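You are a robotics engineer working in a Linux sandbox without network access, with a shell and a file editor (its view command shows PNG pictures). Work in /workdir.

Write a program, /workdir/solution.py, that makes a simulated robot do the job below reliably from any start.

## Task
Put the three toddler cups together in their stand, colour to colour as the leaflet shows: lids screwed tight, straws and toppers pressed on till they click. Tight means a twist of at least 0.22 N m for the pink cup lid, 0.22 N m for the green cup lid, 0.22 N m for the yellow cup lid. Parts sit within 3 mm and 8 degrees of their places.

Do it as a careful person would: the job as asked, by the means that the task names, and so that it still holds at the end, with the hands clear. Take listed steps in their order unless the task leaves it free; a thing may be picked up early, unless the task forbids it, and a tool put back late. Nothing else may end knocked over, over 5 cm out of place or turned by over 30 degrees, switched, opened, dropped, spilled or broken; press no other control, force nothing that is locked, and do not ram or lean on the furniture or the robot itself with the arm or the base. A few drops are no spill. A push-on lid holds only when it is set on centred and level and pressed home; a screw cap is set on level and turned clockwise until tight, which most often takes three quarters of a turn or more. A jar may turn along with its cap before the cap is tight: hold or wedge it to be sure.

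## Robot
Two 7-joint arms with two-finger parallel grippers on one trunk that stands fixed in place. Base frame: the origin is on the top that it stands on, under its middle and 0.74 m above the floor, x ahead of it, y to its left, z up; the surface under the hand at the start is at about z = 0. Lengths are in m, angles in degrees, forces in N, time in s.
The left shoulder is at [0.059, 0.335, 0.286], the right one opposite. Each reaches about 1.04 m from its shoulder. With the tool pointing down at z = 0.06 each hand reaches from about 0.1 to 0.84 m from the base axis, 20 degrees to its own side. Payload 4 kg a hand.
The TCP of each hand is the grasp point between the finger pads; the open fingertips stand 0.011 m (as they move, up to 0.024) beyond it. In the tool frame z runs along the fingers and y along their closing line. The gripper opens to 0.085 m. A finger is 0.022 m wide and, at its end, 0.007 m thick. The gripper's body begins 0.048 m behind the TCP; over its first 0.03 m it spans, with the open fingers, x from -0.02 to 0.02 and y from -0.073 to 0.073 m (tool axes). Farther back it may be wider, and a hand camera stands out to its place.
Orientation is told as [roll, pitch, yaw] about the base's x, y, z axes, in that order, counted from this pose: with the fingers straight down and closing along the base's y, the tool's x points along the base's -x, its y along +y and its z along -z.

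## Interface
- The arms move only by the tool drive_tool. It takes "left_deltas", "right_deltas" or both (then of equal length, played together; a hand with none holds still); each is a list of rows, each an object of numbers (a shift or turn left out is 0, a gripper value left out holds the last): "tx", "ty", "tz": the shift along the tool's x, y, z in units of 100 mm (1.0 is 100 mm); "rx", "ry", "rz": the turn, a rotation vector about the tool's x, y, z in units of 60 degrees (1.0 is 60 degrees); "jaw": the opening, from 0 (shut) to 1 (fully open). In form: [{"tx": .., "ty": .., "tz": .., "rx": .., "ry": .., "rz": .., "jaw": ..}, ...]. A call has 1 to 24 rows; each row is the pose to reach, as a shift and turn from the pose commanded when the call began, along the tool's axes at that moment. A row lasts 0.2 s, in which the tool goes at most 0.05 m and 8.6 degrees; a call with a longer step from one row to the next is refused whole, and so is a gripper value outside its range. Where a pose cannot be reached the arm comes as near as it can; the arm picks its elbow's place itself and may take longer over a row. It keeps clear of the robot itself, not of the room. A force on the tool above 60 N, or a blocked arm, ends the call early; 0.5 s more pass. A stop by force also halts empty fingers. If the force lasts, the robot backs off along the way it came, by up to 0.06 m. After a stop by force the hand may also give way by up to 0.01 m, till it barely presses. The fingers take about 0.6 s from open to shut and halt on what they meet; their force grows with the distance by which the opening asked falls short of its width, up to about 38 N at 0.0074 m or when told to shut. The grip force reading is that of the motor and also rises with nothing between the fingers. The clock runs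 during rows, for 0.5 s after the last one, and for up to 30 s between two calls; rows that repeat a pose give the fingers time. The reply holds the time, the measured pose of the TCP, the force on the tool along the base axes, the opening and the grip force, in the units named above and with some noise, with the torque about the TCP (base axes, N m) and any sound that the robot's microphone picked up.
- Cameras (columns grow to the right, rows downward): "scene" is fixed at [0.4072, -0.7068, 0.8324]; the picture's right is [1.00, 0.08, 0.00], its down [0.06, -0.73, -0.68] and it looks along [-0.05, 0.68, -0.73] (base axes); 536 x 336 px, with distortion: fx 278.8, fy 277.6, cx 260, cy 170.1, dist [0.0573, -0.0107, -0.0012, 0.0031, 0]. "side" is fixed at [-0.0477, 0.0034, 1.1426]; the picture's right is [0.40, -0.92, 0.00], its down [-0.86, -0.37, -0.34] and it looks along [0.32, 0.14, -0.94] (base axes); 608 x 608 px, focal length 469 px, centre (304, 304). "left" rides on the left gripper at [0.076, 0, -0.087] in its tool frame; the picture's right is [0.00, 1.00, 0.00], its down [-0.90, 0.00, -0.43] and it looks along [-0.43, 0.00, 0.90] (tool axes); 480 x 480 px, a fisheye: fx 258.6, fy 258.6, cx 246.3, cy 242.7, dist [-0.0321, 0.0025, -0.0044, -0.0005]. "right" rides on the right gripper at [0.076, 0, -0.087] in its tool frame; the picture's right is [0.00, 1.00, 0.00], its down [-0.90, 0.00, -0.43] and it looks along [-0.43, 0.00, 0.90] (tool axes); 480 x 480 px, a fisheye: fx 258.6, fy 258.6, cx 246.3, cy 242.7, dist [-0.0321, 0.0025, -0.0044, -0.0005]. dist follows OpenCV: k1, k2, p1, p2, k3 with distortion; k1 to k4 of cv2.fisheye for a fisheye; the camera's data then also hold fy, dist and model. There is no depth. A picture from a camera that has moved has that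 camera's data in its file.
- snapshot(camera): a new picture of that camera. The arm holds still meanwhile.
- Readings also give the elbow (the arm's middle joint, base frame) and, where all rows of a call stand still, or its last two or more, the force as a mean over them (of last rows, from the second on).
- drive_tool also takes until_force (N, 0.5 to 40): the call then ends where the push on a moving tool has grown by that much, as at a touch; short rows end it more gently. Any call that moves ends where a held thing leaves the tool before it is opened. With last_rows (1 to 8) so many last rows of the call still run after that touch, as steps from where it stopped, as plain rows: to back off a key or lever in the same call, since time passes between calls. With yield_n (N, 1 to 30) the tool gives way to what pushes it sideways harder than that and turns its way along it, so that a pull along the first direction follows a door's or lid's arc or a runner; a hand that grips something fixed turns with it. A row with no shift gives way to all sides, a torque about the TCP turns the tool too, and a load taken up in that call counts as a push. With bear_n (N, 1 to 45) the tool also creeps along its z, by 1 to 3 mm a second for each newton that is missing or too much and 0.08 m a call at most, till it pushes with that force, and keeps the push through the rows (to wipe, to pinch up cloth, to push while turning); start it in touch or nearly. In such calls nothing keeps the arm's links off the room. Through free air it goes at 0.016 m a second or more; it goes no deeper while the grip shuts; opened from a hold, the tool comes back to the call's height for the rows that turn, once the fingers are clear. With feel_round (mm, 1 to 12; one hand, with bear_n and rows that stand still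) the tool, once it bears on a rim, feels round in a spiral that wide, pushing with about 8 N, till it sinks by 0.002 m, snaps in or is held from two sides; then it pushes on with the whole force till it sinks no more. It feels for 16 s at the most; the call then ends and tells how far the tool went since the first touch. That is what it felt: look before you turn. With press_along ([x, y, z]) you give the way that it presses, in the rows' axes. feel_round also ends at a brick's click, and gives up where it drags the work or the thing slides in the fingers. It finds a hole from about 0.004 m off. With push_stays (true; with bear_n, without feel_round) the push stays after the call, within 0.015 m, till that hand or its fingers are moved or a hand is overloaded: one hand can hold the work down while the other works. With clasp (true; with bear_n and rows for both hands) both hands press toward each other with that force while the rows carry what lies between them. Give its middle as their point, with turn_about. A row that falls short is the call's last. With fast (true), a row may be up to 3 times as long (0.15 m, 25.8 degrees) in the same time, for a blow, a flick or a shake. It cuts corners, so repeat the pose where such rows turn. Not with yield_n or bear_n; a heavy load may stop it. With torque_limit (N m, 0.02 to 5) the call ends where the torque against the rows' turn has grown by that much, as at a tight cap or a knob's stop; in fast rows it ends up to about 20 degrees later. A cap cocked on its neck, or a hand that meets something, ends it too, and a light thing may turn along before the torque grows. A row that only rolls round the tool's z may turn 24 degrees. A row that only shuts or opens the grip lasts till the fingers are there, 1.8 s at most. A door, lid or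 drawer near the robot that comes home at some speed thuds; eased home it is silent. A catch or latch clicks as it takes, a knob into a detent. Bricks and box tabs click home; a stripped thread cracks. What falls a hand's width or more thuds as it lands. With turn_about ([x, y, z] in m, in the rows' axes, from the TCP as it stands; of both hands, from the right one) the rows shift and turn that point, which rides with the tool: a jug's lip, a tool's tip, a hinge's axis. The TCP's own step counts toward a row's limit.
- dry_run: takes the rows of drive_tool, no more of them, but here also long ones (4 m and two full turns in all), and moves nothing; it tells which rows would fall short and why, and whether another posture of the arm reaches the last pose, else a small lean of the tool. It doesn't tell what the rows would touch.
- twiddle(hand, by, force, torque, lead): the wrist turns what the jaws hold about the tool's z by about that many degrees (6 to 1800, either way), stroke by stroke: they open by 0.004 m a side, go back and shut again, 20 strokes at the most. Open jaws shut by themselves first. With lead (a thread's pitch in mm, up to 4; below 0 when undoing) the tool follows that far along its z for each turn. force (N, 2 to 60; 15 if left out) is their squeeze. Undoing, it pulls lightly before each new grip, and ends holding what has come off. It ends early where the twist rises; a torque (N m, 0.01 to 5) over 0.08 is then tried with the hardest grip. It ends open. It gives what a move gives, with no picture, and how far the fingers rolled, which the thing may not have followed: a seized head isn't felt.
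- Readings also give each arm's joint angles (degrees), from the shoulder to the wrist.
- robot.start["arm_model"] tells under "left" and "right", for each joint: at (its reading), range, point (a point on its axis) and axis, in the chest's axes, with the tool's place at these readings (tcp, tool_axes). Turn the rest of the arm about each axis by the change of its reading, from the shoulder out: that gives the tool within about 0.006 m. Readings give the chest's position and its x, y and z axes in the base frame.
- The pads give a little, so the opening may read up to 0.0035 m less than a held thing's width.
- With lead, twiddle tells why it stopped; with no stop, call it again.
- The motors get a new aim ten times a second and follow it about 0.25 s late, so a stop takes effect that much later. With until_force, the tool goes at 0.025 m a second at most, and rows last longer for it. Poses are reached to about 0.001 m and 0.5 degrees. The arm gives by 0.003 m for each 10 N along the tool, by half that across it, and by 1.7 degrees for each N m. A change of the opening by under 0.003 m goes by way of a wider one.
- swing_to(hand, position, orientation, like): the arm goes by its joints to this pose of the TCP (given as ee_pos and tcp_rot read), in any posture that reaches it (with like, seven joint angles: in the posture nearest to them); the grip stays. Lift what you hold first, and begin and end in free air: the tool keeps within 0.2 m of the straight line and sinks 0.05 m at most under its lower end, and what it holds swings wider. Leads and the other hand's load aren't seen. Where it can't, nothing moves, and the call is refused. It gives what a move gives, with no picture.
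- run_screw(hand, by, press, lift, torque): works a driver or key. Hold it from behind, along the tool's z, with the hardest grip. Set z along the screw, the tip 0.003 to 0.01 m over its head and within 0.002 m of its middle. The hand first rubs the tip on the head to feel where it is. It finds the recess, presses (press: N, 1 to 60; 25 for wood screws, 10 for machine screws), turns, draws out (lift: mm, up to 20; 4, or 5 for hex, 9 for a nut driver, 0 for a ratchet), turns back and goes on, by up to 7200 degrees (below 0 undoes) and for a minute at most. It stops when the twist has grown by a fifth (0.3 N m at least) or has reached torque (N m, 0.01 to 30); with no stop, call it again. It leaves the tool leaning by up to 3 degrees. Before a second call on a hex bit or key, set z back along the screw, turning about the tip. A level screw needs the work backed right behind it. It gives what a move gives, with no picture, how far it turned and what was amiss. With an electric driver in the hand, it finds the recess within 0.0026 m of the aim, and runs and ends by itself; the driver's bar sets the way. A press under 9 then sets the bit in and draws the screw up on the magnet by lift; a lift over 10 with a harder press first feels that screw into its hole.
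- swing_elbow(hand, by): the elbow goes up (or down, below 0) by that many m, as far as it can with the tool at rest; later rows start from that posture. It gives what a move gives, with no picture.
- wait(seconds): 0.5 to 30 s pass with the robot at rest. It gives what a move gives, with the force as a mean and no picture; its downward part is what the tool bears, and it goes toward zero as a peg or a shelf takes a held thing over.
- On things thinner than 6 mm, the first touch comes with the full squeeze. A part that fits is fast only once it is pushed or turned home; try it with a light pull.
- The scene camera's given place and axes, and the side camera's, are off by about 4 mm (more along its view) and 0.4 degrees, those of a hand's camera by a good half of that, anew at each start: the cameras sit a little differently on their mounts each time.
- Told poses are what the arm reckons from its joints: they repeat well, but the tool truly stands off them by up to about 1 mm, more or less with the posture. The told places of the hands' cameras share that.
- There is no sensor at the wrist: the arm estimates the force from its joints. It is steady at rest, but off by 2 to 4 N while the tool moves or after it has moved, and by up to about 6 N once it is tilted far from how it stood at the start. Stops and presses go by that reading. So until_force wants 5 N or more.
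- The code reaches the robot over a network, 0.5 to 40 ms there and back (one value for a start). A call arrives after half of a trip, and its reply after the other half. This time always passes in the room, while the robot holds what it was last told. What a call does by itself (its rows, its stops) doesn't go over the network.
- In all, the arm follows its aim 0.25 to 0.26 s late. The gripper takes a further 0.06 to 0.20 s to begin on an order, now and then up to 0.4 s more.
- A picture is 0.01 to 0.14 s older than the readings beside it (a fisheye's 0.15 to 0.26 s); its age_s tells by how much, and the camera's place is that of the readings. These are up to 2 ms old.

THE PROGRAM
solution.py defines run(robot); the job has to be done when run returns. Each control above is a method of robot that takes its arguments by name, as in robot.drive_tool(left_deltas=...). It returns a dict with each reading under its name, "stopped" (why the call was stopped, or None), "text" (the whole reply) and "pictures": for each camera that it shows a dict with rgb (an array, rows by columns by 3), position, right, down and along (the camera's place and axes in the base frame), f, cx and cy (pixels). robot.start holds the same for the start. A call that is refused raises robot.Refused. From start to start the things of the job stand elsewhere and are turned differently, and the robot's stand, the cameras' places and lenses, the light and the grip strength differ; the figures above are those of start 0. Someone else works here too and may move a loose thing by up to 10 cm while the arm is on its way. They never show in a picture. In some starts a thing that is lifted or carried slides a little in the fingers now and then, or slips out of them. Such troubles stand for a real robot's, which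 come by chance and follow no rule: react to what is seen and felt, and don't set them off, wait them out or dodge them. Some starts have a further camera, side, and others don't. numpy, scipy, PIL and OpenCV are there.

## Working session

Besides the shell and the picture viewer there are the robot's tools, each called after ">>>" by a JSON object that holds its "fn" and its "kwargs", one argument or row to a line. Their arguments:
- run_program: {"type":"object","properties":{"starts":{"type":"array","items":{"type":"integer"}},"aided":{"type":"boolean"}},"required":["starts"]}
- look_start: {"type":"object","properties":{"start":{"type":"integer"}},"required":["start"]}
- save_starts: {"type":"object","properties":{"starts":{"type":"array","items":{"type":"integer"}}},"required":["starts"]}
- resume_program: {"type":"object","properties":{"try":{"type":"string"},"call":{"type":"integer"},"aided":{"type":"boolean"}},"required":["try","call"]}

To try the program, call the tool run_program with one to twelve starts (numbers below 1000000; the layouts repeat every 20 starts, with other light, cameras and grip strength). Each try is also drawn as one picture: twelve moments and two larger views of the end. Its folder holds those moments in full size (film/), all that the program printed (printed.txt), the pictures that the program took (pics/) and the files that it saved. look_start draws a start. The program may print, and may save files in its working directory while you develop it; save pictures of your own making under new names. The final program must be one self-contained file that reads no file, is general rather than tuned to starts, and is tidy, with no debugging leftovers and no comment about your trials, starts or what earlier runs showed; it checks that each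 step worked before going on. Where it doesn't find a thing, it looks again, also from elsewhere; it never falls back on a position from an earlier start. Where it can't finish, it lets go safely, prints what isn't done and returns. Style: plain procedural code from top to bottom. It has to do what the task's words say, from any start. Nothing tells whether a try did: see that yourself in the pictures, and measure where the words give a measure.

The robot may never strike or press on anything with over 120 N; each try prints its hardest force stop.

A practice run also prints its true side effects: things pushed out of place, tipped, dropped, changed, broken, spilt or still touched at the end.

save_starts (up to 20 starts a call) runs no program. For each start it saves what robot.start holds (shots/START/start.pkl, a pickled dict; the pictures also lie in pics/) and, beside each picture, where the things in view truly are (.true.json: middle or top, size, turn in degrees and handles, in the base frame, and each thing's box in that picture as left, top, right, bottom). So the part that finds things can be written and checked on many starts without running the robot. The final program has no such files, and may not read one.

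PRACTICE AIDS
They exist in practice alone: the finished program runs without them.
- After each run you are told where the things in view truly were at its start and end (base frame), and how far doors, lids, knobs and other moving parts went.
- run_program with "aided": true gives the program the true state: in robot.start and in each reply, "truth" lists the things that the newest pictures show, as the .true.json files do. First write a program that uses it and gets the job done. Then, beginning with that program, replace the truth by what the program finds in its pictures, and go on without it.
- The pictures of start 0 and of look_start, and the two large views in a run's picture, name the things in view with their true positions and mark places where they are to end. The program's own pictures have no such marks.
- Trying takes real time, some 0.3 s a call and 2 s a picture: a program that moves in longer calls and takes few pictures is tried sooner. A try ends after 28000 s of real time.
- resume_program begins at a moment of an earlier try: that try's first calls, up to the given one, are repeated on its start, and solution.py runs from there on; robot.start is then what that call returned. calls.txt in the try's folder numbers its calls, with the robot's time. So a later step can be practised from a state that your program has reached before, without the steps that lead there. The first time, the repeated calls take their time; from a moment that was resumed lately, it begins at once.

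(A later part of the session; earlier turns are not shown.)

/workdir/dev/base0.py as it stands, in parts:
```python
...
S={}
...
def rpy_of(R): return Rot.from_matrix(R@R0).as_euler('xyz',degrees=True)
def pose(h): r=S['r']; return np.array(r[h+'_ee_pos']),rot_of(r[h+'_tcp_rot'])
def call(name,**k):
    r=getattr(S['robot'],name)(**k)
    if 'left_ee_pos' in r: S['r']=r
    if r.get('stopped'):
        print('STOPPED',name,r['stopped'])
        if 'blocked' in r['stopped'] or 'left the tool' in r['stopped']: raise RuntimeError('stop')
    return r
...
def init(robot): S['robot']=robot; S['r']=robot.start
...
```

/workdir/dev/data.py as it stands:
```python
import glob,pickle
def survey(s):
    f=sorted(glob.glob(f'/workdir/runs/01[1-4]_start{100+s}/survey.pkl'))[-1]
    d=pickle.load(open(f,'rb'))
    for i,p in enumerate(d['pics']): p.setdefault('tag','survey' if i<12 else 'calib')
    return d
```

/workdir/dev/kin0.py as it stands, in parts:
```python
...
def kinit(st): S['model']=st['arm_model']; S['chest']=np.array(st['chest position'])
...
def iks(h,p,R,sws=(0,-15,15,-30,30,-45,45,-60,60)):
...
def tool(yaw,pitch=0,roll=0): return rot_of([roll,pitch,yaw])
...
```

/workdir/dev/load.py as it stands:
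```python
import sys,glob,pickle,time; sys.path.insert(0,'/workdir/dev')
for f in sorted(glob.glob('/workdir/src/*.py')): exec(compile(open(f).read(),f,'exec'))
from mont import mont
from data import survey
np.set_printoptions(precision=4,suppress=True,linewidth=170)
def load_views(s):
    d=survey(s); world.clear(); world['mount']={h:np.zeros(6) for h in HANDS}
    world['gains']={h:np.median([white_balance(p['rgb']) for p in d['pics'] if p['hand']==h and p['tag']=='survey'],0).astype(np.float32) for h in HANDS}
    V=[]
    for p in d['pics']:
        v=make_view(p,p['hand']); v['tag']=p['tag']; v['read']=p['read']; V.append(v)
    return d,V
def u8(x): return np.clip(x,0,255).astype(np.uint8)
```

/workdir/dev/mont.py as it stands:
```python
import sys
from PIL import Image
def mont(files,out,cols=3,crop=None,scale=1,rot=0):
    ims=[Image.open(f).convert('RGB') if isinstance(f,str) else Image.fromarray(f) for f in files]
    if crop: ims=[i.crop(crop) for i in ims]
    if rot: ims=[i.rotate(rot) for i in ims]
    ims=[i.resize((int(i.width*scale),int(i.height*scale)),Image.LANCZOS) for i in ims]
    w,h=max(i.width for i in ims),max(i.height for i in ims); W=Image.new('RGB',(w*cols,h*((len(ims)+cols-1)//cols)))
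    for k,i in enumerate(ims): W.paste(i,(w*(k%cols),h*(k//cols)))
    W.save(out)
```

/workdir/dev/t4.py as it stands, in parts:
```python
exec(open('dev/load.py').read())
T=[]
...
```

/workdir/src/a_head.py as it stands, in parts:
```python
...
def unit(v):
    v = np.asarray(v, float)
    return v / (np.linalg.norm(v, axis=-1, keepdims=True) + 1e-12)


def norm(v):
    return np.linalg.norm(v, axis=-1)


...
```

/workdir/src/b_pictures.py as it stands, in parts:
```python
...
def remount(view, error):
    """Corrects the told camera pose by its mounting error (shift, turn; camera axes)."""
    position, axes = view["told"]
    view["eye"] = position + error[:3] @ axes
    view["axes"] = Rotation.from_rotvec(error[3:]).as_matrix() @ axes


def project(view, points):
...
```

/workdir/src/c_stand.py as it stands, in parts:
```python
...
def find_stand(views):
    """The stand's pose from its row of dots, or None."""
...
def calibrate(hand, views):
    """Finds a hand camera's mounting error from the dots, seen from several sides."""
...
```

View /workdir/v/a.png

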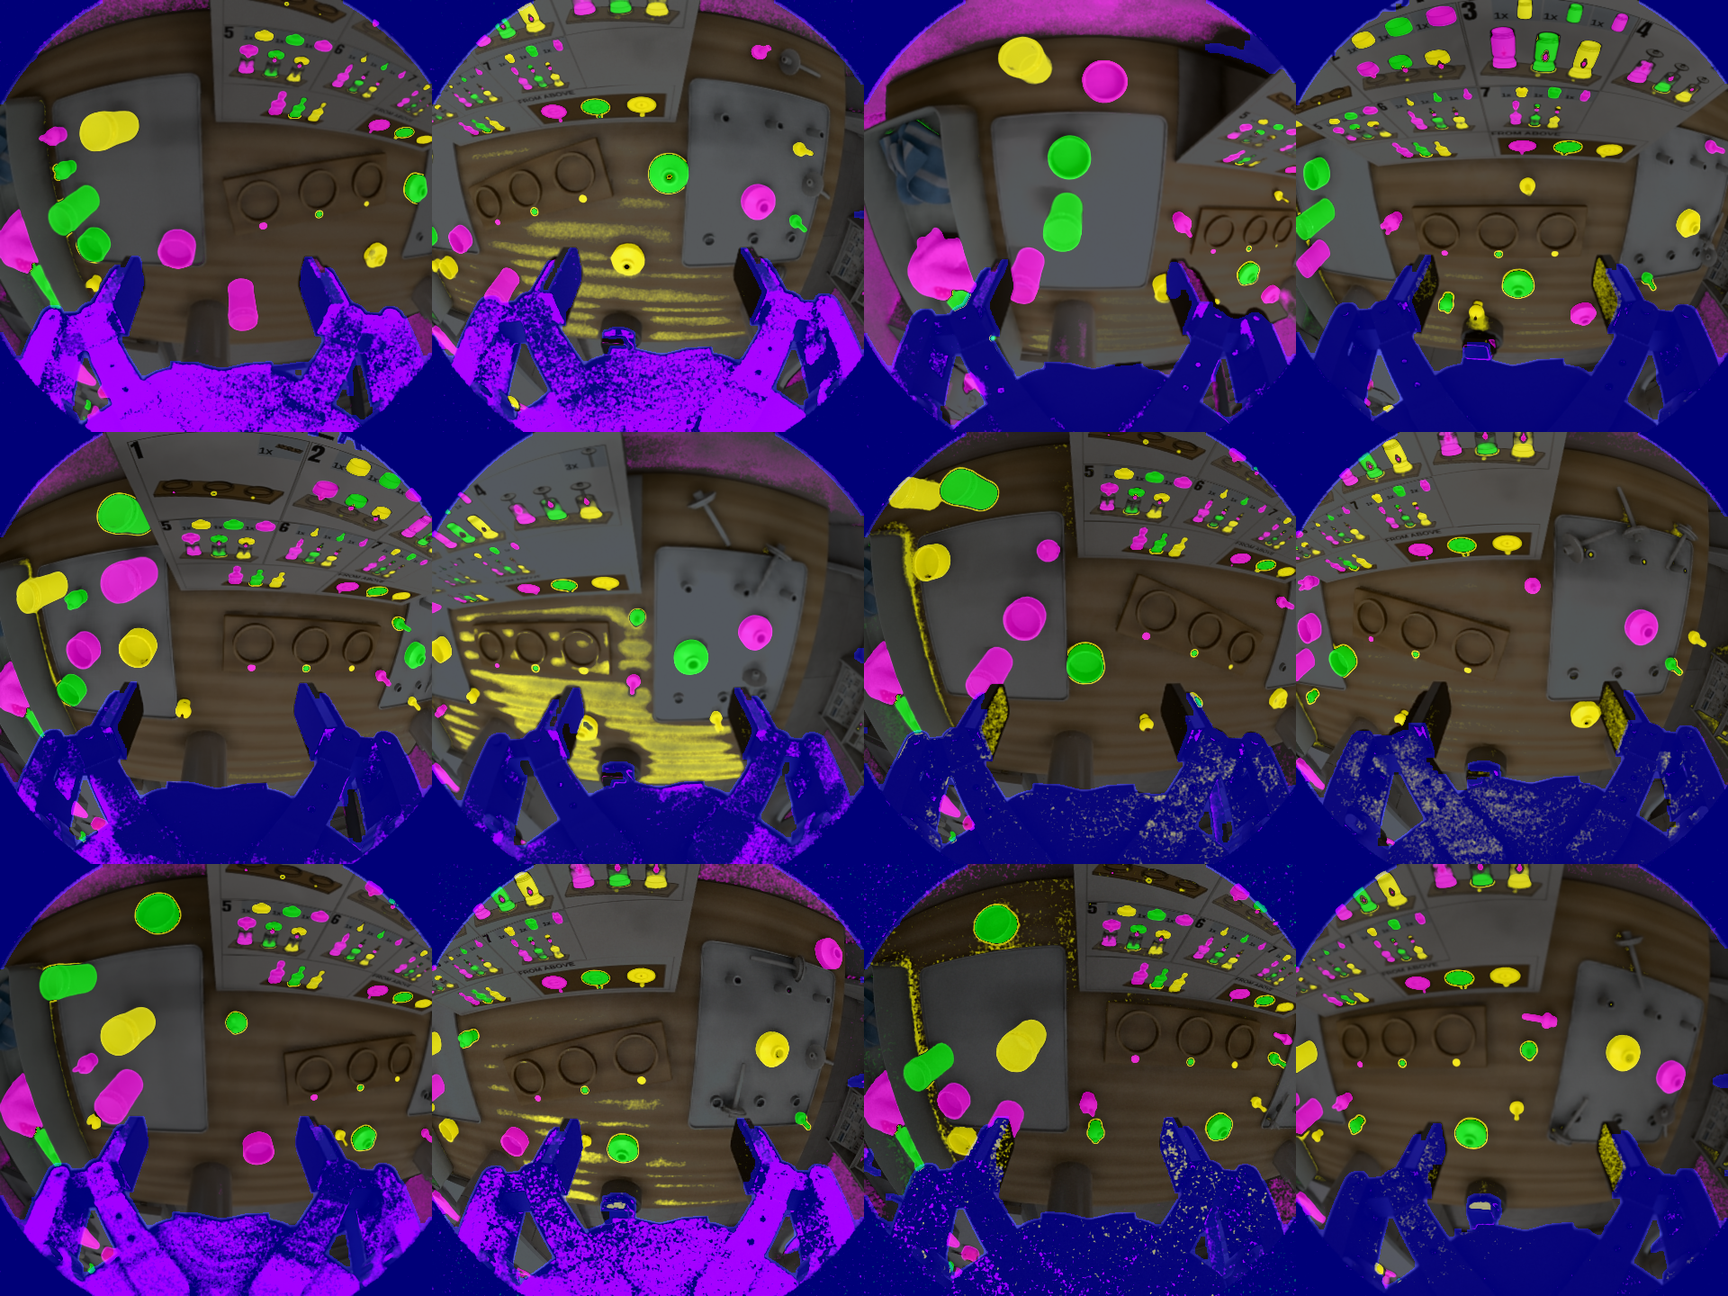

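```bash
cd /workdir; cat > dev/t5.py <<'EOF'
exec(open('dev/load.py').read())
for s in (5,13,3):
    d,V=load_views(s); world['stand']=find_stand(V[:12])
    R=[v for v in V if v['hand']=='right']
    calibrate('right',R); fit,si=world['debug']; r=fit.fun[:-6].reshape(-1,2)*.3
    print(s,np.round(world['mount']['right']*1e3,1))
    for v in R:
        print('  ',v['tag'],np.round(v['eye'],2),d['pics'][[id(x) for x in V].index(id(v))]['age_s'],' '.join('%d:(%.2f %.2f)'%(k,*e) for (w,k,_),e in zip(si,r) if w is v))
EOF
python dev/t5.py; python -c "
import json;print(json.load(open('/workdir/start0/pics/000_left.json')))"
```

```text
5 [ 2.6  0.3  2.4 -2.8 -1.6  7.7]
   survey [ 0.46 -0.42  0.35] 0.243 1:(-0.85 0.79)
   survey [ 0.46 -0.26  0.36] 0.251 0:(0.42 -0.68) 1:(0.12 -0.57)
   survey [ 0.46 -0.08  0.36] 0.249 0:(0.08 0.12) 1:(-0.06 0.35)
   survey [ 0.32 -0.08  0.36] 0.247 0:(0.41 -1.34) 1:(0.28 -1.19) 2:(0.30 -1.08)
   survey [ 0.34 -0.26  0.35] 0.229 0:(0.28 -0.02) 1:(-0.12 0.03) 2:(-0.51 -0.04)
   survey [ 0.34 -0.42  0.35] 0.231 1:(-0.21 0.03) 2:(-0.39 0.39)
   seal [ 0.5  -0.34  0.24] 0.235 
   seal [ 0.49 -0.27  0.24] 0.223 
   seal [ 0.3  -0.61  0.25] 0.235 
   seal [ 0.35 -0.56  0.25] 0.22 
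   seal [ 0.2  -0.68  0.24] 0.235 
   seal [ 0.26 -0.65  0.24] 0.229 
   calib [0.29 0.01 0.27] 0.244 0:(0.20 0.32) 1:(0.06 0.15) 2:(-0.04 0.49)
   calib [ 0.29 -0.11  0.27] 0.251 0:(0.04 0.21) 1:(-0.30 0.30) 2:(-0.65 0.06)
   calib [ 0.17 -0.03  0.27] 0.237 0:(-0.08 -0.12) 1:(0.10 -0.16) 2:(0.06 -0.51)
13 [ 0.4  1.4  3.1 -6.1 -1.4  5.8]
   survey [ 0.46 -0.42  0.35] 0.24 1:(-0.51 0.55) 2:(-0.55 0.46)
   survey [ 0.46 -0.26  0.35] 0.258 0:(0.41 -0.17) 1:(0.64 -0.13) 2:(0.67 -0.07)
   survey [ 0.46 -0.08  0.35] 0.232 0:(0.15 -0.23) 1:(0.33 -0.05) 2:(0.17 0.07)
   survey [ 0.32 -0.08  0.35] 0.248 0:(0.09 -1.46) 1:(0.01 -1.34) 2:(-0.09 -1.05)
   survey [ 0.34 -0.26  0.35] 0.228 0:(-0.12 0.22) 1:(-0.06 0.22) 2:(0.07 0.08)
   survey [ 0.34 -0.42  0.35] 0.251 1:(-0.52 0.00)
   seal [ 0.49 -0.45  0.24] 0.258 
   seal [ 0.5  -0.38  0.24] 0.243 
   seal [ 0.43 -0.4   0.25] 0.255 2:(-1.18 -1.39)
   seal [ 0.43 -0.33  0.24] 0.237 1:(-0.01 -0.98)
   calib [ 0.34 -0.04  0.27] 0.237 0:(0.17 0.32) 1:(-0.14 0.21) 2:(-0.15 0.39)
   calib [ 0.32 -0.15  0.27] 0.257 0:(0.05 0.31) 1:(0.02 0.19) 2:(-0.15 0.28)
   calib [ 0.22 -0.06  0.27] 0.26 0:(-0.23 -0.01) 1:(0.21 -0.09) 2:(-0.02 -0.22)
3 [ 1.3  0.8  2.  -1.7  4.1  6.4]
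   survey [ 0.46 -0.42  0.36] 0.238 
   survey [ 0.46 -0.26  0.36] 0.241 
   survey [ 0.46 -0.08  0.36] 0.245 0:(0.27 -0.33) 1:(0.25 0.04) 2:(0.15 0.74)
   survey [ 0.32 -0.08  0.36] 0.247 0:(-0.00 -0.57) 1:(-0.22 -0.59) 2:(-0.09 -0.33)
   survey [ 0.34 -0.26  0.36] 0.25 0:(0.05 0.17) 1:(-0.24 0.06) 2:(-0.13 0.05)
   survey [ 0.34 -0.42  0.36] 0.258 0:(-0.24 -0.81)
   seal [ 0.5  -0.4   0.25] 0.251 
   seal [ 0.51 -0.33  0.25] 0.256 
   seal [ 0.43 -0.51  0.25] 0.246 
   seal [ 0.46 -0.44  0.25] 0.247 
   seal [ 0.39 -0.51  0.25] 0.249 
   seal [ 0.42 -0.44  0.25] 0.25 
   calib [ 0.25 -0.02  0.28] 0.247 0:(-0.01 1.00) 1:(0.22 0.58) 2:(0.29 0.96)
   calib [ 0.26 -0.14  0.28] 0.251 0:(0.05 0.18) 1:(-0.28 0.22) 2:(-0.38 0.02)
   calib [ 0.14 -0.07  0.28] 0.263 0:(0.08 -0.26) 1:(-0.11 -0.20) 2:(0.23 -0.35)
{'position': [0.4028, 0.5952, 0.3631], 'right': [0.0008, 1.0, 0.0021], 'down': [0.9027, -0.0016, 0.4304], 'along': [0.4304, 0.0016, -0.9027], 'f': 258.6, 'cx': 246.3, 'cy': 242.7, 'fy': 258.6, 'dist': [-0.0321, 0.0025, -0.0044, -0.0005], 'model': 'fisheye', 'age_s': 0.216}
```

```bash
cd /workdir; cat > dev/exp6.py <<'EOF'
def run(robot):
    init(robot); kinit(robot.start); out=[]; truth={}
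    def shot(h,tag,w=True):
        if w: call('wait',seconds=0.5)
        r=call('snapshot',camera=h); P=dict(r['pictures'][h]); P['read']={k:v for k,v in S['r'].items() if k.startswith(('left_','right_'))}; P['hand']=h; P['tag']=tag; out.append(P)
        for t in r['truth']: truth[(t['name'],round(t['centre'][0],2),round(t['centre'][1],2))]=t
    def sw(h,p,R,sw=0):
        q=[x for x in iks(h,p,R,sws=(sw,)) if abs(x[4])<120 and abs(x[2])<90]
        if not q: return False
        t0=S['r']['time_s']; q0=np.array(S['r'][h+'_joint angles'])
        try: call('swing_to',hand=h,position=[float(x) for x in p],orientation=[float(x) for x in rpy_of(R)],like=[float(x) for x in q[0]])
        except robot.Refused as e: print('refused',h,p,e); return False
        log.append((S['r']['time_s']-t0,q0,q[0],np.array(S['r'][h+'_joint angles']),p,np.array(S['r'][h+'_ee_pos']),R,pose(h)[1]))
        return True
    log=[]
    sw('right',[0.39,-0.42,0.3],tool(180)); sw('left',[0.39,0.42,0.3],tool(180))
    c=[t for t in robot.start['truth'] if 'stand' in t['name']][0]['centre']
    for h in ('left','right'):
        sg=1 if h=='left' else -1
        for x,y in ((0.39,0.30),(0.39,0.09),(0.25,0.09),(0.27,0.30)):
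            if sw(h,[x,y*sg,0.27],tool(180)): shot(h,'survey')
        p=[min(c[0],0.33)-0.03,c[1],0.19]
        az=np.degrees(np.arctan2(p[1]-0.33*sg,p[0]-0.06))
        for d in (0,-60,-120):
            if sw(h,p,tool(180+az+d)): shot(h,'calib')
        for d in (0,60,120):
            if sw(h,p,tool(180+az+d)): shot(h,'calib')
        p[2]=0.14
        for d in (120,0,-120):
            if sw(h,p,tool(180+az+d)): shot(h,'low')
        p[2]=0.17
        for s in (-25,25):
            if sw(h,p,tool(180+az),s): shot(h,'elbow')
        for pit in (-25,35):
            if sw(h,p,tool(180+az,pit)): shot(h,'tilt')
        sw(h,[0.39,0.42*sg,0.3],tool(180))
    pickle.dump(dict(pics=out,truth=list(truth.values()),log=log,start={k:v for k,v in robot.start.items()}),open('survey.pkl','wb'))
EOF
cat dev/base0.py dev/kin0.py dev/exp6.py > solution.py
```

```text
(no output)
```

>>> {"fn": "run_program", "kwargs": {
  "starts": [120,126,135],
  "aided": true
}}

```text
start 120: the program ran to its end; ended at 184 s after 97 calls; force stops 0; side effects: none; picture: runs/015_start120/film.png
truly, at the start (base frame, m): bamboo cup stand middle [0.351, 0.143, 0.013], turned -77.0 degrees; pink cup boot middle [0.248, 0.377, 0.021], turned 39.0 degrees; pink toddler cup middle [0.14, 0.262, 0.048], turned -19.0 degrees; straw seal middle [0.358, -0.394, 0.017], turned 155.0 degrees; green cup boot middle [0.25, 0.545, 0.021], turned -5.0 degrees; green toddler cup middle [0.338, 0.544, 0.052], turned -34.0 degrees; straw seal middle [0.185, -0.311, 0.018], turned -32.0 degrees; yellow cup boot middle [0.146, 0.505, 0.017], turned 26.0 degrees; yellow toddler cup middle [0.458, 0.453, 0.052], turned -109.0 degrees; straw seal middle [0.577, -0.328, 0.015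], turned 180.0 degrees; pink cup lid middle [0.329, -0.257, 0.023], turned 43.0 degrees; pink drinking straw middle [0.583, -0.241, 0.026], turned 148.0 degrees; rabbit topper middle [0.464, 0.585, 0.032], turned 68.0 degrees; green cup lid middle [0.373, -0.101, 0.019], turned 76.0 degrees; green drinking straw middle [0.293, -0.348, 0.03], turned 134.0 degrees; frog topper middle [0.402, 0.571, 0.026], turned -178.0 degrees
truly, at the end (base frame, m): bamboo cup stand middle [0.351, 0.143, 0.013], turned -77.0 degrees; pink cup boot middle [0.248, 0.377, 0.021], turned 39.0 degrees; pink toddler cup middle [0.14, 0.262, 0.048], turned -19.0 degrees; straw seal middle [0.358, -0.394, 0.017], turned 155.0 degrees; green cup boot middle [0.25, 0.545, 0.021], turned -5.0 degrees; green toddler cup middle [0.338, 0.544, 0.052], turned -34.0 degrees; straw seal middle [0.185, -0.311, 0.018], turned -32.0 degrees; yellow cup boot middle [0.146, 0.505, 0.017], turned 26.0 degrees; yellow toddler cup middle [0.458, 0.453, 0.052], turned -109.0 degrees; straw seal middle [0.577, -0.328, 0.015], turned 180.0 degrees; pink cup lid middle [0.329, -0.257, 0.023], turned 43.0 degrees; pink drinking straw middle [0.583, -0.241, 0.026], turned 148.0 degrees; green cup lid middle [0.373, -0.101, 0.019], turned 76.0 degrees; green drinking straw middle [0.293, -0.348, 0.03], turned 134.0 degrees; frog topper middle [0.402, 0.571, 0.026], turned -178.0 degrees; yellow cup lid middle [0.215, -0.032, 0.019], turned -135.0 degrees

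start 126: the program ran to its end; ended at 182 s after 97 calls; force stops 0; side effects: none; picture: runs/015_start126/film.png
truly, at the start (base frame, m): bamboo cup stand middle [0.338, 0.099, 0.013], turned -88.0 degrees; pink cup boot middle [0.342, 0.457, 0.021], turned -89.0 degrees; pink toddler cup middle [0.39, 0.303, 0.048], turned 117.0 degrees; straw seal middle [0.462, -0.202, 0.019], turned 76.0 degrees; green cup boot middle [0.228, 0.458, 0.021], turned -29.0 degrees; green toddler cup middle [0.588, 0.483, 0.048], turned 63.0 degrees; straw seal middle [0.149, -0.14, 0.015], turned 38.0 degrees; yellow cup boot middle [0.358, 0.553, 0.021], turned -90.0 degrees; yellow toddler cup middle [0.436, 0.403, 0.052], turned 79.0 degrees; straw seal middle [0.28, -0.132, 0.017], turned -179.0 degrees; pink cup lid middle [0.263, -0.361, 0.023], turned -174.0 degrees; pink drinking straw middle [0.557, -0.179, 0.026], turned -151.0 degrees; rabbit topper middle [0.342, 0.376, 0.032], turned -139.0 degrees; green cup lid middle [0.525, -0.429, 0.019], turned -178.0 degrees; green drinking straw middle [0.09, -0.244, 0.026], turned 179.0 degrees; frog topper middle [0.289, 0.293, 0.022], turned -43.0 degrees
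truly, at the end (base frame, m): bamboo cup stand middle [0.338, 0.099, 0.013], turned -88.0 degrees; pink cup boot middle [0.342, 0.457, 0.021], turned -89.0 degrees; pink toddler cup middle [0.39, 0.303, 0.048], turned 117.0 degrees; straw seal middle [0.462, -0.202, 0.019], turned 76.0 degrees; green cup boot middle [0.228, 0.458, 0.021], turned -29.0 degrees; green toddler cup middle [0.588, 0.483, 0.048], turned 63.0 degrees; straw seal middle [0.149, -0.14, 0.015], turned 38.0 degrees; yellow cup boot middle [0.358, 0.553, 0.021], turned -90.0 degrees; yellow toddler cup middle [0.436, 0.403, 0.052], turned 79.0 degrees; straw seal middle [0.28, -0.132, 0.017], turned -179.0 degrees; pink cup lid middle [0.263, -0.361, 0.023], turned -174.0 degrees; pink drinking straw middle [0.557, -0.179, 0.026], turned -151.0 degrees; rabbit topper middle [0.342, 0.376, 0.032], turned -139.0 degrees; green cup lid middle [0.525, -0.429, 0.019], turned -178.0 degrees; green drinking straw middle [0.09, -0.244, 0.026], turned 179.0 degrees; frog topper middle [0.289, 0.293, 0.022], turned -43.0 degrees

start 135: the program ran to its end; ended at 182 s after 97 calls; force stops 0; side effects: none; picture: runs/015_start135/film.png
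truly, at the start (base frame, m): bamboo cup stand middle [0.286, -0.05, 0.013], turned -92.0 degrees; pink cup boot middle [0.526, 0.352, 0.017], turned -1.0 degrees; pink toddler cup middle [0.422, 0.218, 0.052], turned -179.0 degrees; straw seal middle [0.18, -0.157, 0.015], turned 177.0 degrees; green cup boot middle [0.147, 0.034, 0.017], turned -151.0 degrees; green toddler cup middle [0.285, 0.31, 0.052], turned 118.0 degrees; straw seal middle [0.382, -0.385, 0.019], turned -6.0 degrees; yellow cup boot middle [0.328, 0.418, 0.021], turned -161.0 degrees; yellow toddler cup middle [0.302, 0.151, 0.048], turned -100.0 degrees; straw seal middle [0.209, -0.584, 0.015], turned -56.0 degrees; pink cup lid middle [0.307, -0.409, 0.023], turned -172.0 degrees; pink drinking straw middle [0.496, -0.588, 0.026], turned 61.0 degrees; rabbit topper middle [0.224, 0.206, 0.032], turned -153.0 degrees; green cup lid middle [0.368, -0.509, 0.023], turned 168.0 degrees; green drinking straw middle [0.239, -0.471, 0.03], turned 171.0 degrees; frog topper middle [0.166, 0.402, 0.026], turned -117.0 degrees
truly, at the end (base frame, m): bamboo cup stand middle [0.286, -0.05, 0.013], turned -92.0 degrees; pink cup boot middle [0.526, 0.352, 0.017], turned -1.0 degrees; pink toddler cup middle [0.422, 0.218, 0.052], turned -179.0 degrees; straw seal middle [0.18, -0.157, 0.015], turned 177.0 degrees; green cup boot middle [0.147, 0.034, 0.017], turned -151.0 degrees; green toddler cup middle [0.285, 0.31, 0.052], turned 118.0 degrees; straw seal middle [0.382, -0.385, 0.019], turned -6.0 degrees; yellow cup boot middle [0.328, 0.418, 0.021], turned -161.0 degrees; yellow toddler cup middle [0.302, 0.151, 0.048], turned -100.0 degrees; straw seal middle [0.209, -0.584, 0.015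], turned -56.0 degrees; pink cup lid middle [0.307, -0.409, 0.023], turned -172.0 degrees; pink drinking straw middle [0.496, -0.588, 0.026], turned 61.0 degrees; rabbit topper middle [0.224, 0.206, 0.032], turned -153.0 degrees; green cup lid middle [0.368, -0.509, 0.023], turned 168.0 degrees; green drinking straw middle [0.239, -0.471, 0.03], turned 171.0 degrees; frog topper middle [0.166, 0.402, 0.026], turned -117.0 degrees
```

```bash
cd /workdir; cat >> dev/data.py <<'EOF'
_s=survey
def survey(s):
    if s<100: return _s(s)
    return pickle.load(open(sorted(glob.glob(f'/workdir/runs/*_start{s}/survey.pkl'))[-1],'rb'))
EOF
cat > dev/t5.py <<'EOF'
exec(open('dev/load.py').read())
for s in (120,126,135):
    d,V=load_views(s); world['stand']=find_stand([v for v in V if v['tag']=='survey'])
    for h in HANDS:
        R=[v for v in V if v['hand']==h]
        for name,sub in (('all',R),('calib+low',[v for v in R if v['tag'] in('calib','low')]),('survey+3',R[:5]+[R[6],R[9]]),('3 only',[R[4],R[6],R[9]]),('all',R)):
            calibrate(h,sub); fit,si=world['debug']; r=fit.fun[:-6].reshape(-1,2)*.3
            v=R[0]; tcp=np.array(v['read'][h+'_ee_pos']); remount(v,world['mount'][h]); 
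            if name!='all' or sub is R: print(s,h,name.ljust(10),np.round(world['mount'][h]*1e3,1),'rms %.2f'%r.std(),np.round(world['stand']*[1e3,1e3,1],2),'tcp in cam',np.round(v['axes']@(tcp-v['eye'])*1e3,2))
        if s==120 or (s==135 and h=='left'):
          for v in R: print('     ',v['tag'],np.round(v['eye'],2),' '.join('%d:(%.2f %.2f)'%(k,*e) for (w,k,_),e in zip(si,r) if w is v))
for l in d['log'][:14]: print('%.1f s  maxdq %.0f  qerr %s  perr %s rerr %.2f'%(l[0],np.abs(l[3]-l[1]).max(),np.round(l[3]-l[2],1),np.round((l[5]-l[4])*1e3,1),np.degrees(Rotation.from_matrix(l[6].T@l[7]).magnitude())))
EOF
python dev/t5.py
```

```text
120 left all        [-0.4  0.2  6.6  1.  -3.7 -4.2] rms 0.18 [356.42 143.47 282.62] tcp in cam [ -0.65  30.04 105.17]
120 left calib+low  [-0.5 -0.   6.6  2.  -4.4 -1.9] rms 0.13 [356.45 143.61 282.76] tcp in cam [ -0.72  30.16 105.18]
120 left survey+3   [-0.6  0.7  6.7 -0.8 -4.2 -4.2] rms 0.10 [356.47 143.38 282.63] tcp in cam [ -0.55  29.68 105.08]
120 left 3 only     [-0.6  0.4  6.5  0.5 -4.7 -2. ] rms 0.11 [356.5  143.55 282.75] tcp in cam [ -0.63  29.86 105.26]
120 left all        [-0.4  0.2  6.6  1.  -3.6 -4.2] rms 0.18 [356.41 143.46 282.62] tcp in cam [ -0.66  30.03 105.17]
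      survey [0.46 0.3  0.35] 0:(-0.06 -0.21) 1:(-0.07 -0.05)
      survey [0.46 0.09 0.35] 0:(-0.01 -0.06) 1:(0.01 -0.01) 2:(-0.07 0.02)
      survey [0.32 0.09 0.35] 0:(-0.05 -0.10) 1:(0.05 -0.05)
      calib [0.36 0.1  0.27] 0:(-0.01 -0.03) 1:(-0.07 0.28) 2:(-0.15 0.08)
      calib [0.29 0.07 0.27] 0:(0.07 0.13) 1:(0.09 0.29) 2:(0.30 0.04)
      calib [0.23 0.11 0.27] 0:(-0.02 0.26) 1:(0.15 0.20) 2:(-0.11 0.02)
      calib [0.36 0.1  0.27] 0:(0.04 -0.00) 1:(-0.03 0.12) 2:(-0.11 -0.07)
      calib [0.37 0.17 0.27] 0:(0.13 -0.06) 1:(0.16 -0.01) 2:(0.04 0.06)
      calib [0.31 0.21 0.27] 0:(0.01 0.02) 1:(0.03 0.01) 2:(0.06 0.07)
      low [0.31 0.21 0.22] 0:(-0.30 0.07) 1:(-0.05 0.12) 2:(-0.12 0.16)
      low [0.36 0.1  0.22] 0:(0.29 -0.03) 1:(0.24 0.09) 2:(0.11 0.07)
      low [0.23 0.11 0.22] 0:(-0.12 -0.19) 1:(0.23 -0.03) 2:(-0.03 -0.29)
      elbow [0.36 0.1  0.25] 0:(0.20 -0.39) 1:(0.06 -0.05) 2:(-0.20 -0.16)
      elbow [0.36 0.1  0.25] 0:(-0.14 0.11) 1:(-0.24 0.22) 2:(-0.37 0.14)
      tilt [0.38 0.08 0.21] 0:(0.01 -0.52) 1:(-0.05 -0.63) 2:(0.07 -0.64)
120 right all        [ 0.6  0.4 -1.4  0.7  1.1 -1.8] rms 0.15 [356.35 144.76 282.68] tcp in cam [ -0.2   30.01 112.37]
120 right calib+low  [ 0.2  0.5 -1.2  0.5 -0.5 -0.1] rms 0.12 [356.37 144.88 282.79] tcp in cam [ -0.07  29.99 112.18]
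120 right survey+3   [ 0.9  0.7 -1.1 -0.2  2.1 -1.8] rms 0.08 [356.43 144.78 282.68] tcp in cam [ -0.4   29.83 112.06]
120 right 3 only     [ 0.6  0.6 -1.   0.3  0.8  0.5] rms 0.06 [356.44 144.91 282.8 ] tcp in cam [ -0.36  29.9  112.  ]
120 right all        [ 0.6  0.4 -1.4  0.7  1.1 -1.8] rms 0.15 [356.35 144.76 282.68] tcp in cam [ -0.2   30.01 112.37]
      survey [ 0.47 -0.3   0.36] 
      survey [ 0.47 -0.09  0.36] 0:(0.03 -0.02) 1:(0.11 0.09) 2:(-0.02 0.19)
      survey [ 0.33 -0.09  0.36] 0:(-0.03 -0.14) 1:(-0.09 -0.19)
      calib [0.33 0.21 0.28] 0:(0.04 0.08) 1:(0.06 0.02) 2:(-0.11 0.03)
      calib [0.38 0.15 0.28] 0:(0.17 0.23) 1:(0.02 0.15) 2:(-0.06 0.19)
      calib [0.34 0.08 0.28] 0:(0.07 -0.22) 1:(-0.00 -0.15) 2:(-0.03 -0.18)
      calib [0.33 0.21 0.28] 0:(-0.06 0.25) 1:(0.04 0.07) 2:(-0.18 0.11)
      calib [0.26 0.21 0.28] 0:(0.06 -0.09) 1:(0.11 -0.08) 2:(0.13 0.09)
      calib [0.22 0.14 0.28] 0:(-0.16 0.01) 1:(0.13 0.09) 2:(-0.16 0.09)
      low [0.22 0.14 0.23] 0:(-0.19 -0.01) 1:(0.20 0.06) 2:(0.08 -0.00)
      low [0.33 0.21 0.23] 0:(-0.26 0.04) 1:(-0.18 -0.17) 2:(-0.25 0.02)
      low [0.34 0.08 0.23] 0:(0.15 -0.15) 1:(-0.08 0.01) 2:(-0.07 0.10)
      elbow [0.34 0.21 0.26] 0:(0.07 -0.07) 1:(0.05 -0.19) 2:(-0.17 -0.09)
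      elbow [0.33 0.21 0.26] 0:(-0.03 -0.02) 1:(0.06 -0.19) 2:(-0.08 -0.06)
      tilt [0.35 0.24 0.22] 0:(-0.05 -0.36) 1:(0.22 -0.33) 2:(0.19 -0.01)
      tilt [0.31 0.15 0.29] 0:(0.09 0.66) 1:(0.24 0.29) 2:(-0.13 0.07)
126 left all        [ 1.1  0.3  4.5  3.1 -1.3 -2.1] rms 0.20 [343.4   99.13 272.07] tcp in cam [ -1.38  29.25 107.05]
126 left calib+low  [ 0.6 -0.3  4.6  5.3 -3.4 -1. ] rms 0.16 [343.4   99.2  272.19] tcp in cam [ -1.12  29.59 107.07]
126 left survey+3   [ 1.3  0.8  4.6  1.5 -1.  -1.6] rms 0.11 [343.34  99.1  272.08] tcp in cam [ -1.5   28.89 106.96]
126 left 3 only     [ 1.5  0.8  4.5  1.5 -0.4  0.1] rms 0.10 [343.36  99.16 272.15] tcp in cam [ -1.67  28.9  106.99]
126 left all        [ 1.1  0.2  4.5  3.1 -1.3 -2.1] rms 0.20 [343.39  99.13 272.07] tcp in cam [ -1.37  29.25 107.06]
126 right all        [ 1.9 -0.1 -2.5  0.3  2.6  2. ] rms 0.24 [344.48 100.12 272.3 ] tcp in cam [ -1.69  30.94 113.61]
126 right calib+low  [ 1.1 -0.  -2.4  0.  -0.2  0.2] rms 0.17 [344.51 100.13 272.26] tcp in cam [ -1.19  30.93 113.48]
126 right survey+3   [ 2.1 -0.2 -2.5  1.3  3.6  0.3] rms 0.17 [344.47 100.03 272.22] tcp in cam [ -1.72  30.9  113.65]
126 right 3 only     [ 1.1  0.9 -2.3 -2.7 -0.3 -0. ] rms 0.14 [344.55 100.12 272.28] tcp in cam [ -1.16  30.34 113.25]
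126 right all        [ 1.9 -0.1 -2.6  0.3  2.6  1.9] rms 0.24 [344.49 100.12 272.3 ] tcp in cam [ -1.69  30.95 113.62]
135 left all        [ 1.6 -0.3  1.9 -0.6 -1.2 -0. ] rms 0.25 [290.03 -50.66 267.49] tcp in cam [ -1.82  29.62 109.64]
135 left calib+low  [ 1.8 -0.   2.  -1.5 -0.5  0. ] rms 0.16 [290.06 -50.62 267.51] tcp in cam [ -1.95  29.51 109.52]
135 left survey+3   [ 1.8 -0.6  1.9  0.3 -0.7  1. ] rms 0.16 [290.16 -50.65 267.54] tcp in cam [ -2.01  29.88 109.63]
135 left 3 only     [ 1.7 -0.5  1.8 -0.2 -1.  -0.3] rms 0.09 [290.12 -50.69 267.51] tcp in cam [ -1.86  29.82 109.74]
135 left all        [ 1.6 -0.3  1.9 -0.6 -1.2  0. ] rms 0.25 [290.03 -50.65 267.5 ] tcp in cam [ -1.82  29.62 109.64]
      survey [0.46 0.3  0.36] 0:(-0.18 -0.25) 1:(-0.42 -0.18)
      survey [0.46 0.09 0.36] 0:(0.30 -0.15) 1:(0.29 -0.13) 2:(0.03 0.01)
      survey [0.32 0.09 0.36] 0:(0.10 0.50) 1:(-0.01 0.34)
      calib [ 0.29 -0.12  0.28] 0:(0.22 0.06) 1:(0.13 0.13) 2:(0.03 -0.03)
      calib [ 0.21 -0.11  0.28] 0:(-0.08 -0.03) 1:(0.08 -0.02) 2:(0.13 -0.29)
      calib [ 0.18 -0.04  0.28] 0:(-0.12 0.17) 1:(0.00 0.12) 2:(-0.03 -0.06)
      calib [ 0.29 -0.12  0.28] 0:(0.20 -0.05) 1:(0.22 0.06) 2:(0.12 -0.02)
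      calib [ 0.33 -0.05  0.28] 0:(0.20 -0.11) 1:(-0.05 -0.20) 2:(-0.12 -0.02)
      calib [0.3  0.01 0.28] 0:(-0.09 0.01) 1:(-0.03 -0.03) 2:(-0.22 0.08)
      low [0.3  0.01 0.23] 0:(-0.06 -0.20) 1:(-0.04 -0.28) 2:(-0.12 -0.10)
      low [ 0.29 -0.12  0.23] 0:(0.39 -0.10) 1:(0.40 0.04) 2:(0.14 -0.12)
      low [ 0.18 -0.04  0.23] 0:(-0.46 0.24) 1:(0.02 0.43) 2:(0.01 0.07)
      elbow [ 0.29 -0.12  0.26] 0:(-0.19 0.09) 1:(-0.37 0.21) 2:(-0.40 0.20)
      elbow [ 0.29 -0.12  0.26] 0:(0.33 -0.01) 1:(0.16 0.01) 2:(0.04 -0.00)
      tilt [ 0.3  -0.14  0.22] 0:(0.08 -0.51) 1:(0.03 -0.74) 2:(-0.29 -0.88)
      tilt [ 0.26 -0.06  0.28] 0:(-0.15 0.23) 1:(-0.23 0.60) 2:(-0.19 0.79)
135 right all        [-0.1  0.9  2.5  1.2  3.8  1.4] rms 0.16 [291.44 -49.75 267.59] tcp in cam [  0.7   30.12 108.82]
135 right calib+low  [-0.4  0.8  2.7  1.4  2.6  1.3] rms 0.11 [291.46 -49.71 267.6 ] tcp in cam [  0.87  30.16 108.66]
135 right survey+3   [0.3 0.7 2.7 1.3 5.3 1.6] rms 0.12 [291.48 -49.56 267.59] tcp in cam [  0.41  30.25 108.68]
135 right 3 only     [-0.3  0.4  2.7  2.4  3.   1.2] rms 0.08 [291.44 -49.61 267.6 ] tcp in cam [  0.8   30.42 108.67]
135 right all        [-0.1  0.9  2.5  1.1  3.8  1.4] rms 0.16 [291.44 -49.74 267.59] tcp in cam [  0.69  30.12 108.82]
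7.0 s  maxdq 126  qerr [ 1.2  0.1  1.4 -0.1 -0.1  0.2  0.3]  perr [ 0.1 -0.2 -0.2] rerr 0.20
7.0 s  maxdq 125  qerr [-5.   0.1 -5.4 -0.1  0.7 -0.  -0.4]  perr [-0.1 -0.1  0.1] rerr 0.22
1.7 s  maxdq 25  qerr [-0.9  0.  -1.1 -0.2  0.3  0.1 -0. ]  perr [ 0.3 -0.5  0.3] rerr 0.37
2.3 s  maxdq 31  qerr [-1.5  0.3 -2.  -0.2  0.8  0.2 -0.4]  perr [ 0.3 -0.5 -0.3] rerr 0.42
1.5 s  maxdq 16  qerr [-2.  -0.  -2.1 -0.1  0.3 -0.   0. ]  perr [-0.1  0.   0.2] rerr 0.37
3.3 s  maxdq 51  qerr [-1.1  0.1 -1.2 -0.1  0.3  0.1 -0.1]  perr [-0.6 -0.4 19.9] rerr 0.22
3.8 s  maxdq 61  qerr [ 0.3 -0.   0.8  0.1 -0.5 -0.   0.6]  perr [ 0.3  0.3 19.7] rerr 0.15
3.7 s  maxdq 59  qerr [-2.1  0.1 -2.6  0.1  1.2 -0.1 -0.8]  perr [ 0.1  0.3 19.9] rerr 0.13
6.7 s  maxdq 119  qerr [ 0.2  0.1  0.5 -0.  -0.4  0.2  0.5]  perr [-0.6 -0.2 20. ] rerr 0.16
3.8 s  maxdq 60  qerr [-0.1 -0.   0.3  0.2 -0.3 -0.2  0.9]  perr [ 0.   0.1 19.9] rerr 0.36
3.7 s  maxdq 60  qerr [ 0.1 -0.1  0.1  0.2  0.1 -0.2  0.3]  perr [-0.6 -0.2 20. ] rerr 0.35
1.2 s  maxdq 8  qerr [ 0.1  0.   0.4 -0.  -0.1  0.1  0.1]  perr [  0.2   0.1 -30.1] rerr 0.24
6.7 s  maxdq 119  qerr [-1.   0.1 -1.4 -0.   1.   0.  -1.1]  perr [  0.   -0.3 -30.6] rerr 0.24
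6.8 s  maxdq 122  qerr [-0.1  0.   0.2  0.1 -0.2 -0.2  0.4]  perr [ -0.1  -0.1 -30.4] rerr 0.10
```

```bash
cd /workdir
cat >> dev/load.py <<'EOF'
def rect(v,o,ex,ey,w,h,res,gain=1,step=None):
    a,b=np.meshgrid(np.arange(int(w/res)+1)*res-w/2,np.arange(int(h/res)+1)*res-h/2)
    X=np.array(o,float)+a[...,None]*np.array(ex)+b[...,None]*np.array(ey)
    im=u8(cv2.remap(v['rgb'],project(v,X).astype(np.float32),None,cv2.INTER_CUBIC)*gain).copy()
    if step:
        o2=im.copy()
        for k in range(-int(w/2/step),int(w/2/step)+1):
            x=int(round((k*step+w/2)/res)); cv2.line(o2,(x,0),(x,im.shape[0]),(0,0,255) if k else (255,0,0),1); cv2.putText(im,str(int(round(k*step*1000))),(x+2,12),0,0.35,(255,0,0))
        for k in range(-int(h/2/step),int(h/2/step)+1):
            y=int(round((k*step+h/2)/res)); cv2.line(o2,(0,y),(im.shape[1],y),(0,0,255) if k else (255,0,0),1); cv2.putText(im,str(int(round(-k*step*1000))),(2,y-2),0,0.35,(255,0,0))
        im=cv2.addWeighted(im,0.7,o2,0.3,0)
    return im
def calibrated(s):
    d,V=load_views(s); world['stand']=find_stand([v for v in V if v['tag']=='survey'])
    for h in HANDS:
        R=[v for v in V if v['hand']==h]
        if any(v['tag']=='calib' for v in R): calibrate(h,R)
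    return d,V
def cloud(V):
    sift=cv2.SIFT_create(contrastThreshold=.015); F=[sift.detectAndCompute(cv2.resize(u8(v['rgb']),None,fx=2,fy=2),u8(cv2.resize(v['clear'],None,fx=2,fy=2))) for v in V]; out=[]
    def rays(v,px):
        n=(px-v['centre'])/v['focal']; rd=norm(n); t=rd.copy(); k=v['dist']
        for _ in range(8): t=rd/(1+t**2*(k[0]+t**2*(k[1]+t**2*(k[2]+t**2*k[3]))))
        return np.c_[n/rd[:,None]*np.sin(t)[:,None],np.cos(t)]@v['axes']
    for i in range(len(V)):
        for j in range(i):
            if not .05<norm(V[i]['eye']-V[j]['eye'])<.3: continue
            M=[m for m,n in cv2.BFMatcher().knnMatch(F[i][1],F[j][1],k=2) if m.distance<.7*n.distance]
            if not M: continue
            a=rays(V[i],np.array([F[i][0][m.queryIdx].pt for m in M])/2-.25); b=rays(V[j],np.array([F[j][0][m.trainIdx].pt for m in M])/2-.25)
            w=V[j]['eye']-V[i]['eye']; n=np.cross(a,b); t=np.sum(np.cross(w,b)*n,1)/np.sum(n*n,1); ok=(np.abs(unit(n)@w)<.0015)&(t>0)&(norm(n)>.15)
            out.append((V[i]['eye']+a*t[:,None])[ok])
    return np.concatenate(out)
EOF
cat > dev/t6.py <<'EOF'
exec(open('dev/load.py').read())
for s in (120,126,135):
    d,V=calibrated(s); C=cloud(V)
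    L=C[(C[:,0]>.38)&(C[:,0]<.66)&(C[:,2]>.02)&(np.abs(C[:,1]-world['stand'][1])<.2)]
    A=np.c_[np.ones(len(L)),L[:,2],L[:,1]]; f=least_squares(lambda p:(A@p-L[:,0])/.001,[.45,.4,0],loss='cauchy'); print(s,len(L),f.x,np.degrees(np.arctan(f.x[1:])),L[np.abs(f.fun)<2].max(0))
    if s==135:
        x0,k,ky=f.x; up=unit([k,0,1]); T=[]
        for v in (V[0],V[1],V[18],V[17]): T.append(rect(v,np.array([x0,0,0])+up*.15,[-ky,-1,0],-up,.6,.4,.001,step=.05))
        mont(T,'v/a.png',cols=2)
EOF
python dev/t6.py
```

```text
120 5587 [0.4496 0.5721 0.0094] [29.7747  0.5364] [0.56   0.3149 0.1901]
126 6976 [ 0.4466  0.5676 -0.0019] [29.5778 -0.1064] [0.5584 0.2986 0.1958]
135 6712 [ 0.3982  0.5763 -0.0184] [29.9569 -1.0529] [0.5282 0.1496 0.2268]
```

View /workdir/v/a.png

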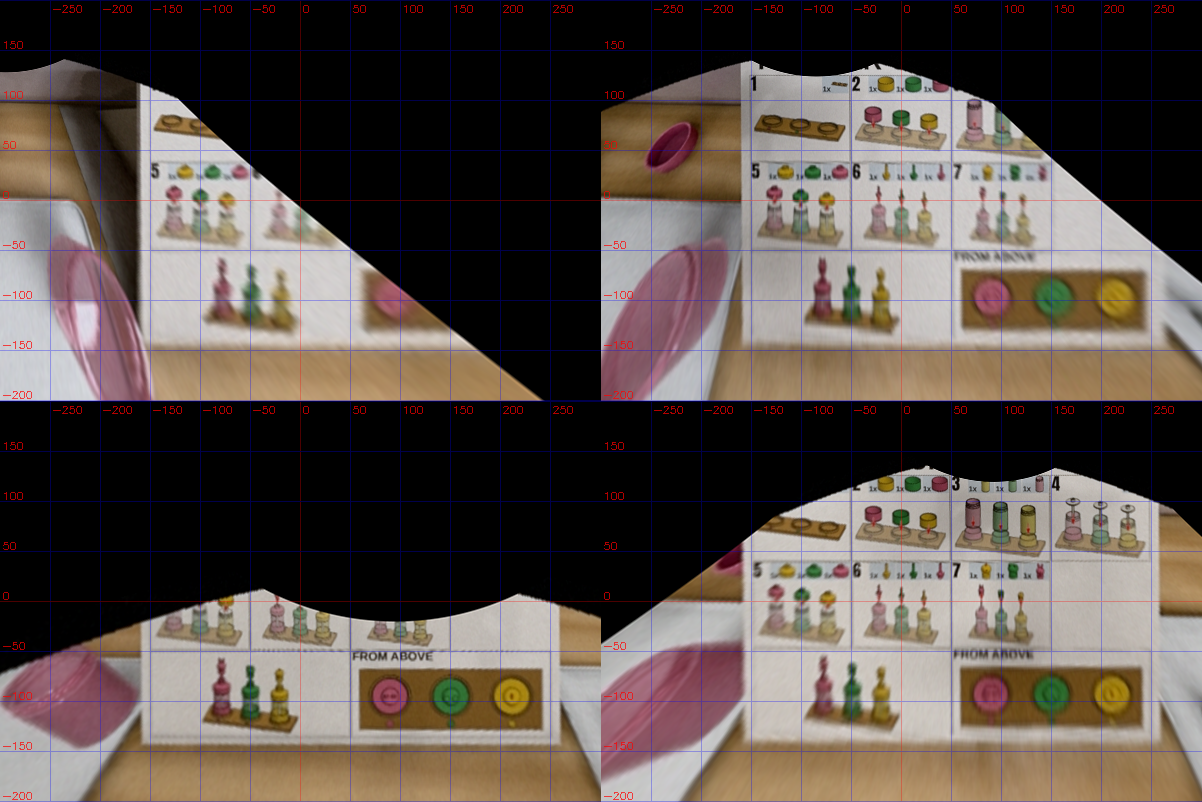

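```bash
cd /workdir; cat > dev/t7.py <<'EOF'
exec(open('dev/load.py').read())
d,V=calibrated(13); T=[]
# profiles across y at z=0 for each view: draw rays in the y-z plane at x=0.40
def fan(views,x,ys,zs):
    out=[]
    for v in views:
        X=np.stack(np.broadcast_arrays(x,ys[None,:],zs[:,None]),-1)
        out.append(cv2.remap(v['rgb'],project(v,X).astype(np.float32),None,cv2.INTER_CUBIC).mean(-1))
    return out
def edges(im): return np.abs(cv2.Sobel(cv2.GaussianBlur(np.log(im+20),(0,0),1),-1,1,0))
def show(views,x,ys,zs,g=900):
    F=fan(views,x,ys,zs); im=u8(np.dstack([edges(f)*g for f in F])).copy()
    for y in np.arange(np.ceil(ys[0]*20)/20,ys[-1],.05): k=int((y-ys[0])/(ys[1]-ys[0])); cv2.line(im,(k,0),(k,8),(255,255,255)); cv2.putText(im,'%.2f'%y,(k-14,20),0,.4,(255,255,255))
    for z in np.arange(0,zs[0],.05): k=int((z-zs[0])/(zs[1]-zs[0])); cv2.line(im,(0,k),(8,k),(255,255,255)); cv2.putText(im,'%.2f'%z,(10,k+4),0,.4,(255,255,255))
    return im
T.append(show([V[0],V[1],V[2]],.46,np.arange(.35,.7,.0005),np.arange(.22,-.02,-.0005)))
T.append(show([V[5],V[4],V[3]],.2,np.arange(.35,.7,.0005),np.arange(.22,-.02,-.0005)))
for z in (0,):
    T.append(rect(V[0],[.42,.55,.11],[0,-1,0],[-1,0,0],.35,.24,.0005,step=.05))
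d,V=calibrated(8)
T.append(rect(V[6],[.5,-.6,0],[0,-1,0],[-1,0,0],.7,.48,.001,step=.05))
mont(T,'v/a.png',cols=2)
EOF
python dev/t7.py
```

```text
/workdir/dev/t7.py:10: RuntimeWarning: invalid value encountered in log
  def edges(im): return np.abs(cv2.Sobel(cv2.GaussianBlur(np.log(im+20),(0,0),1),-1,1,0))
<string>:13: RuntimeWarning: invalid value encountered in cast
```

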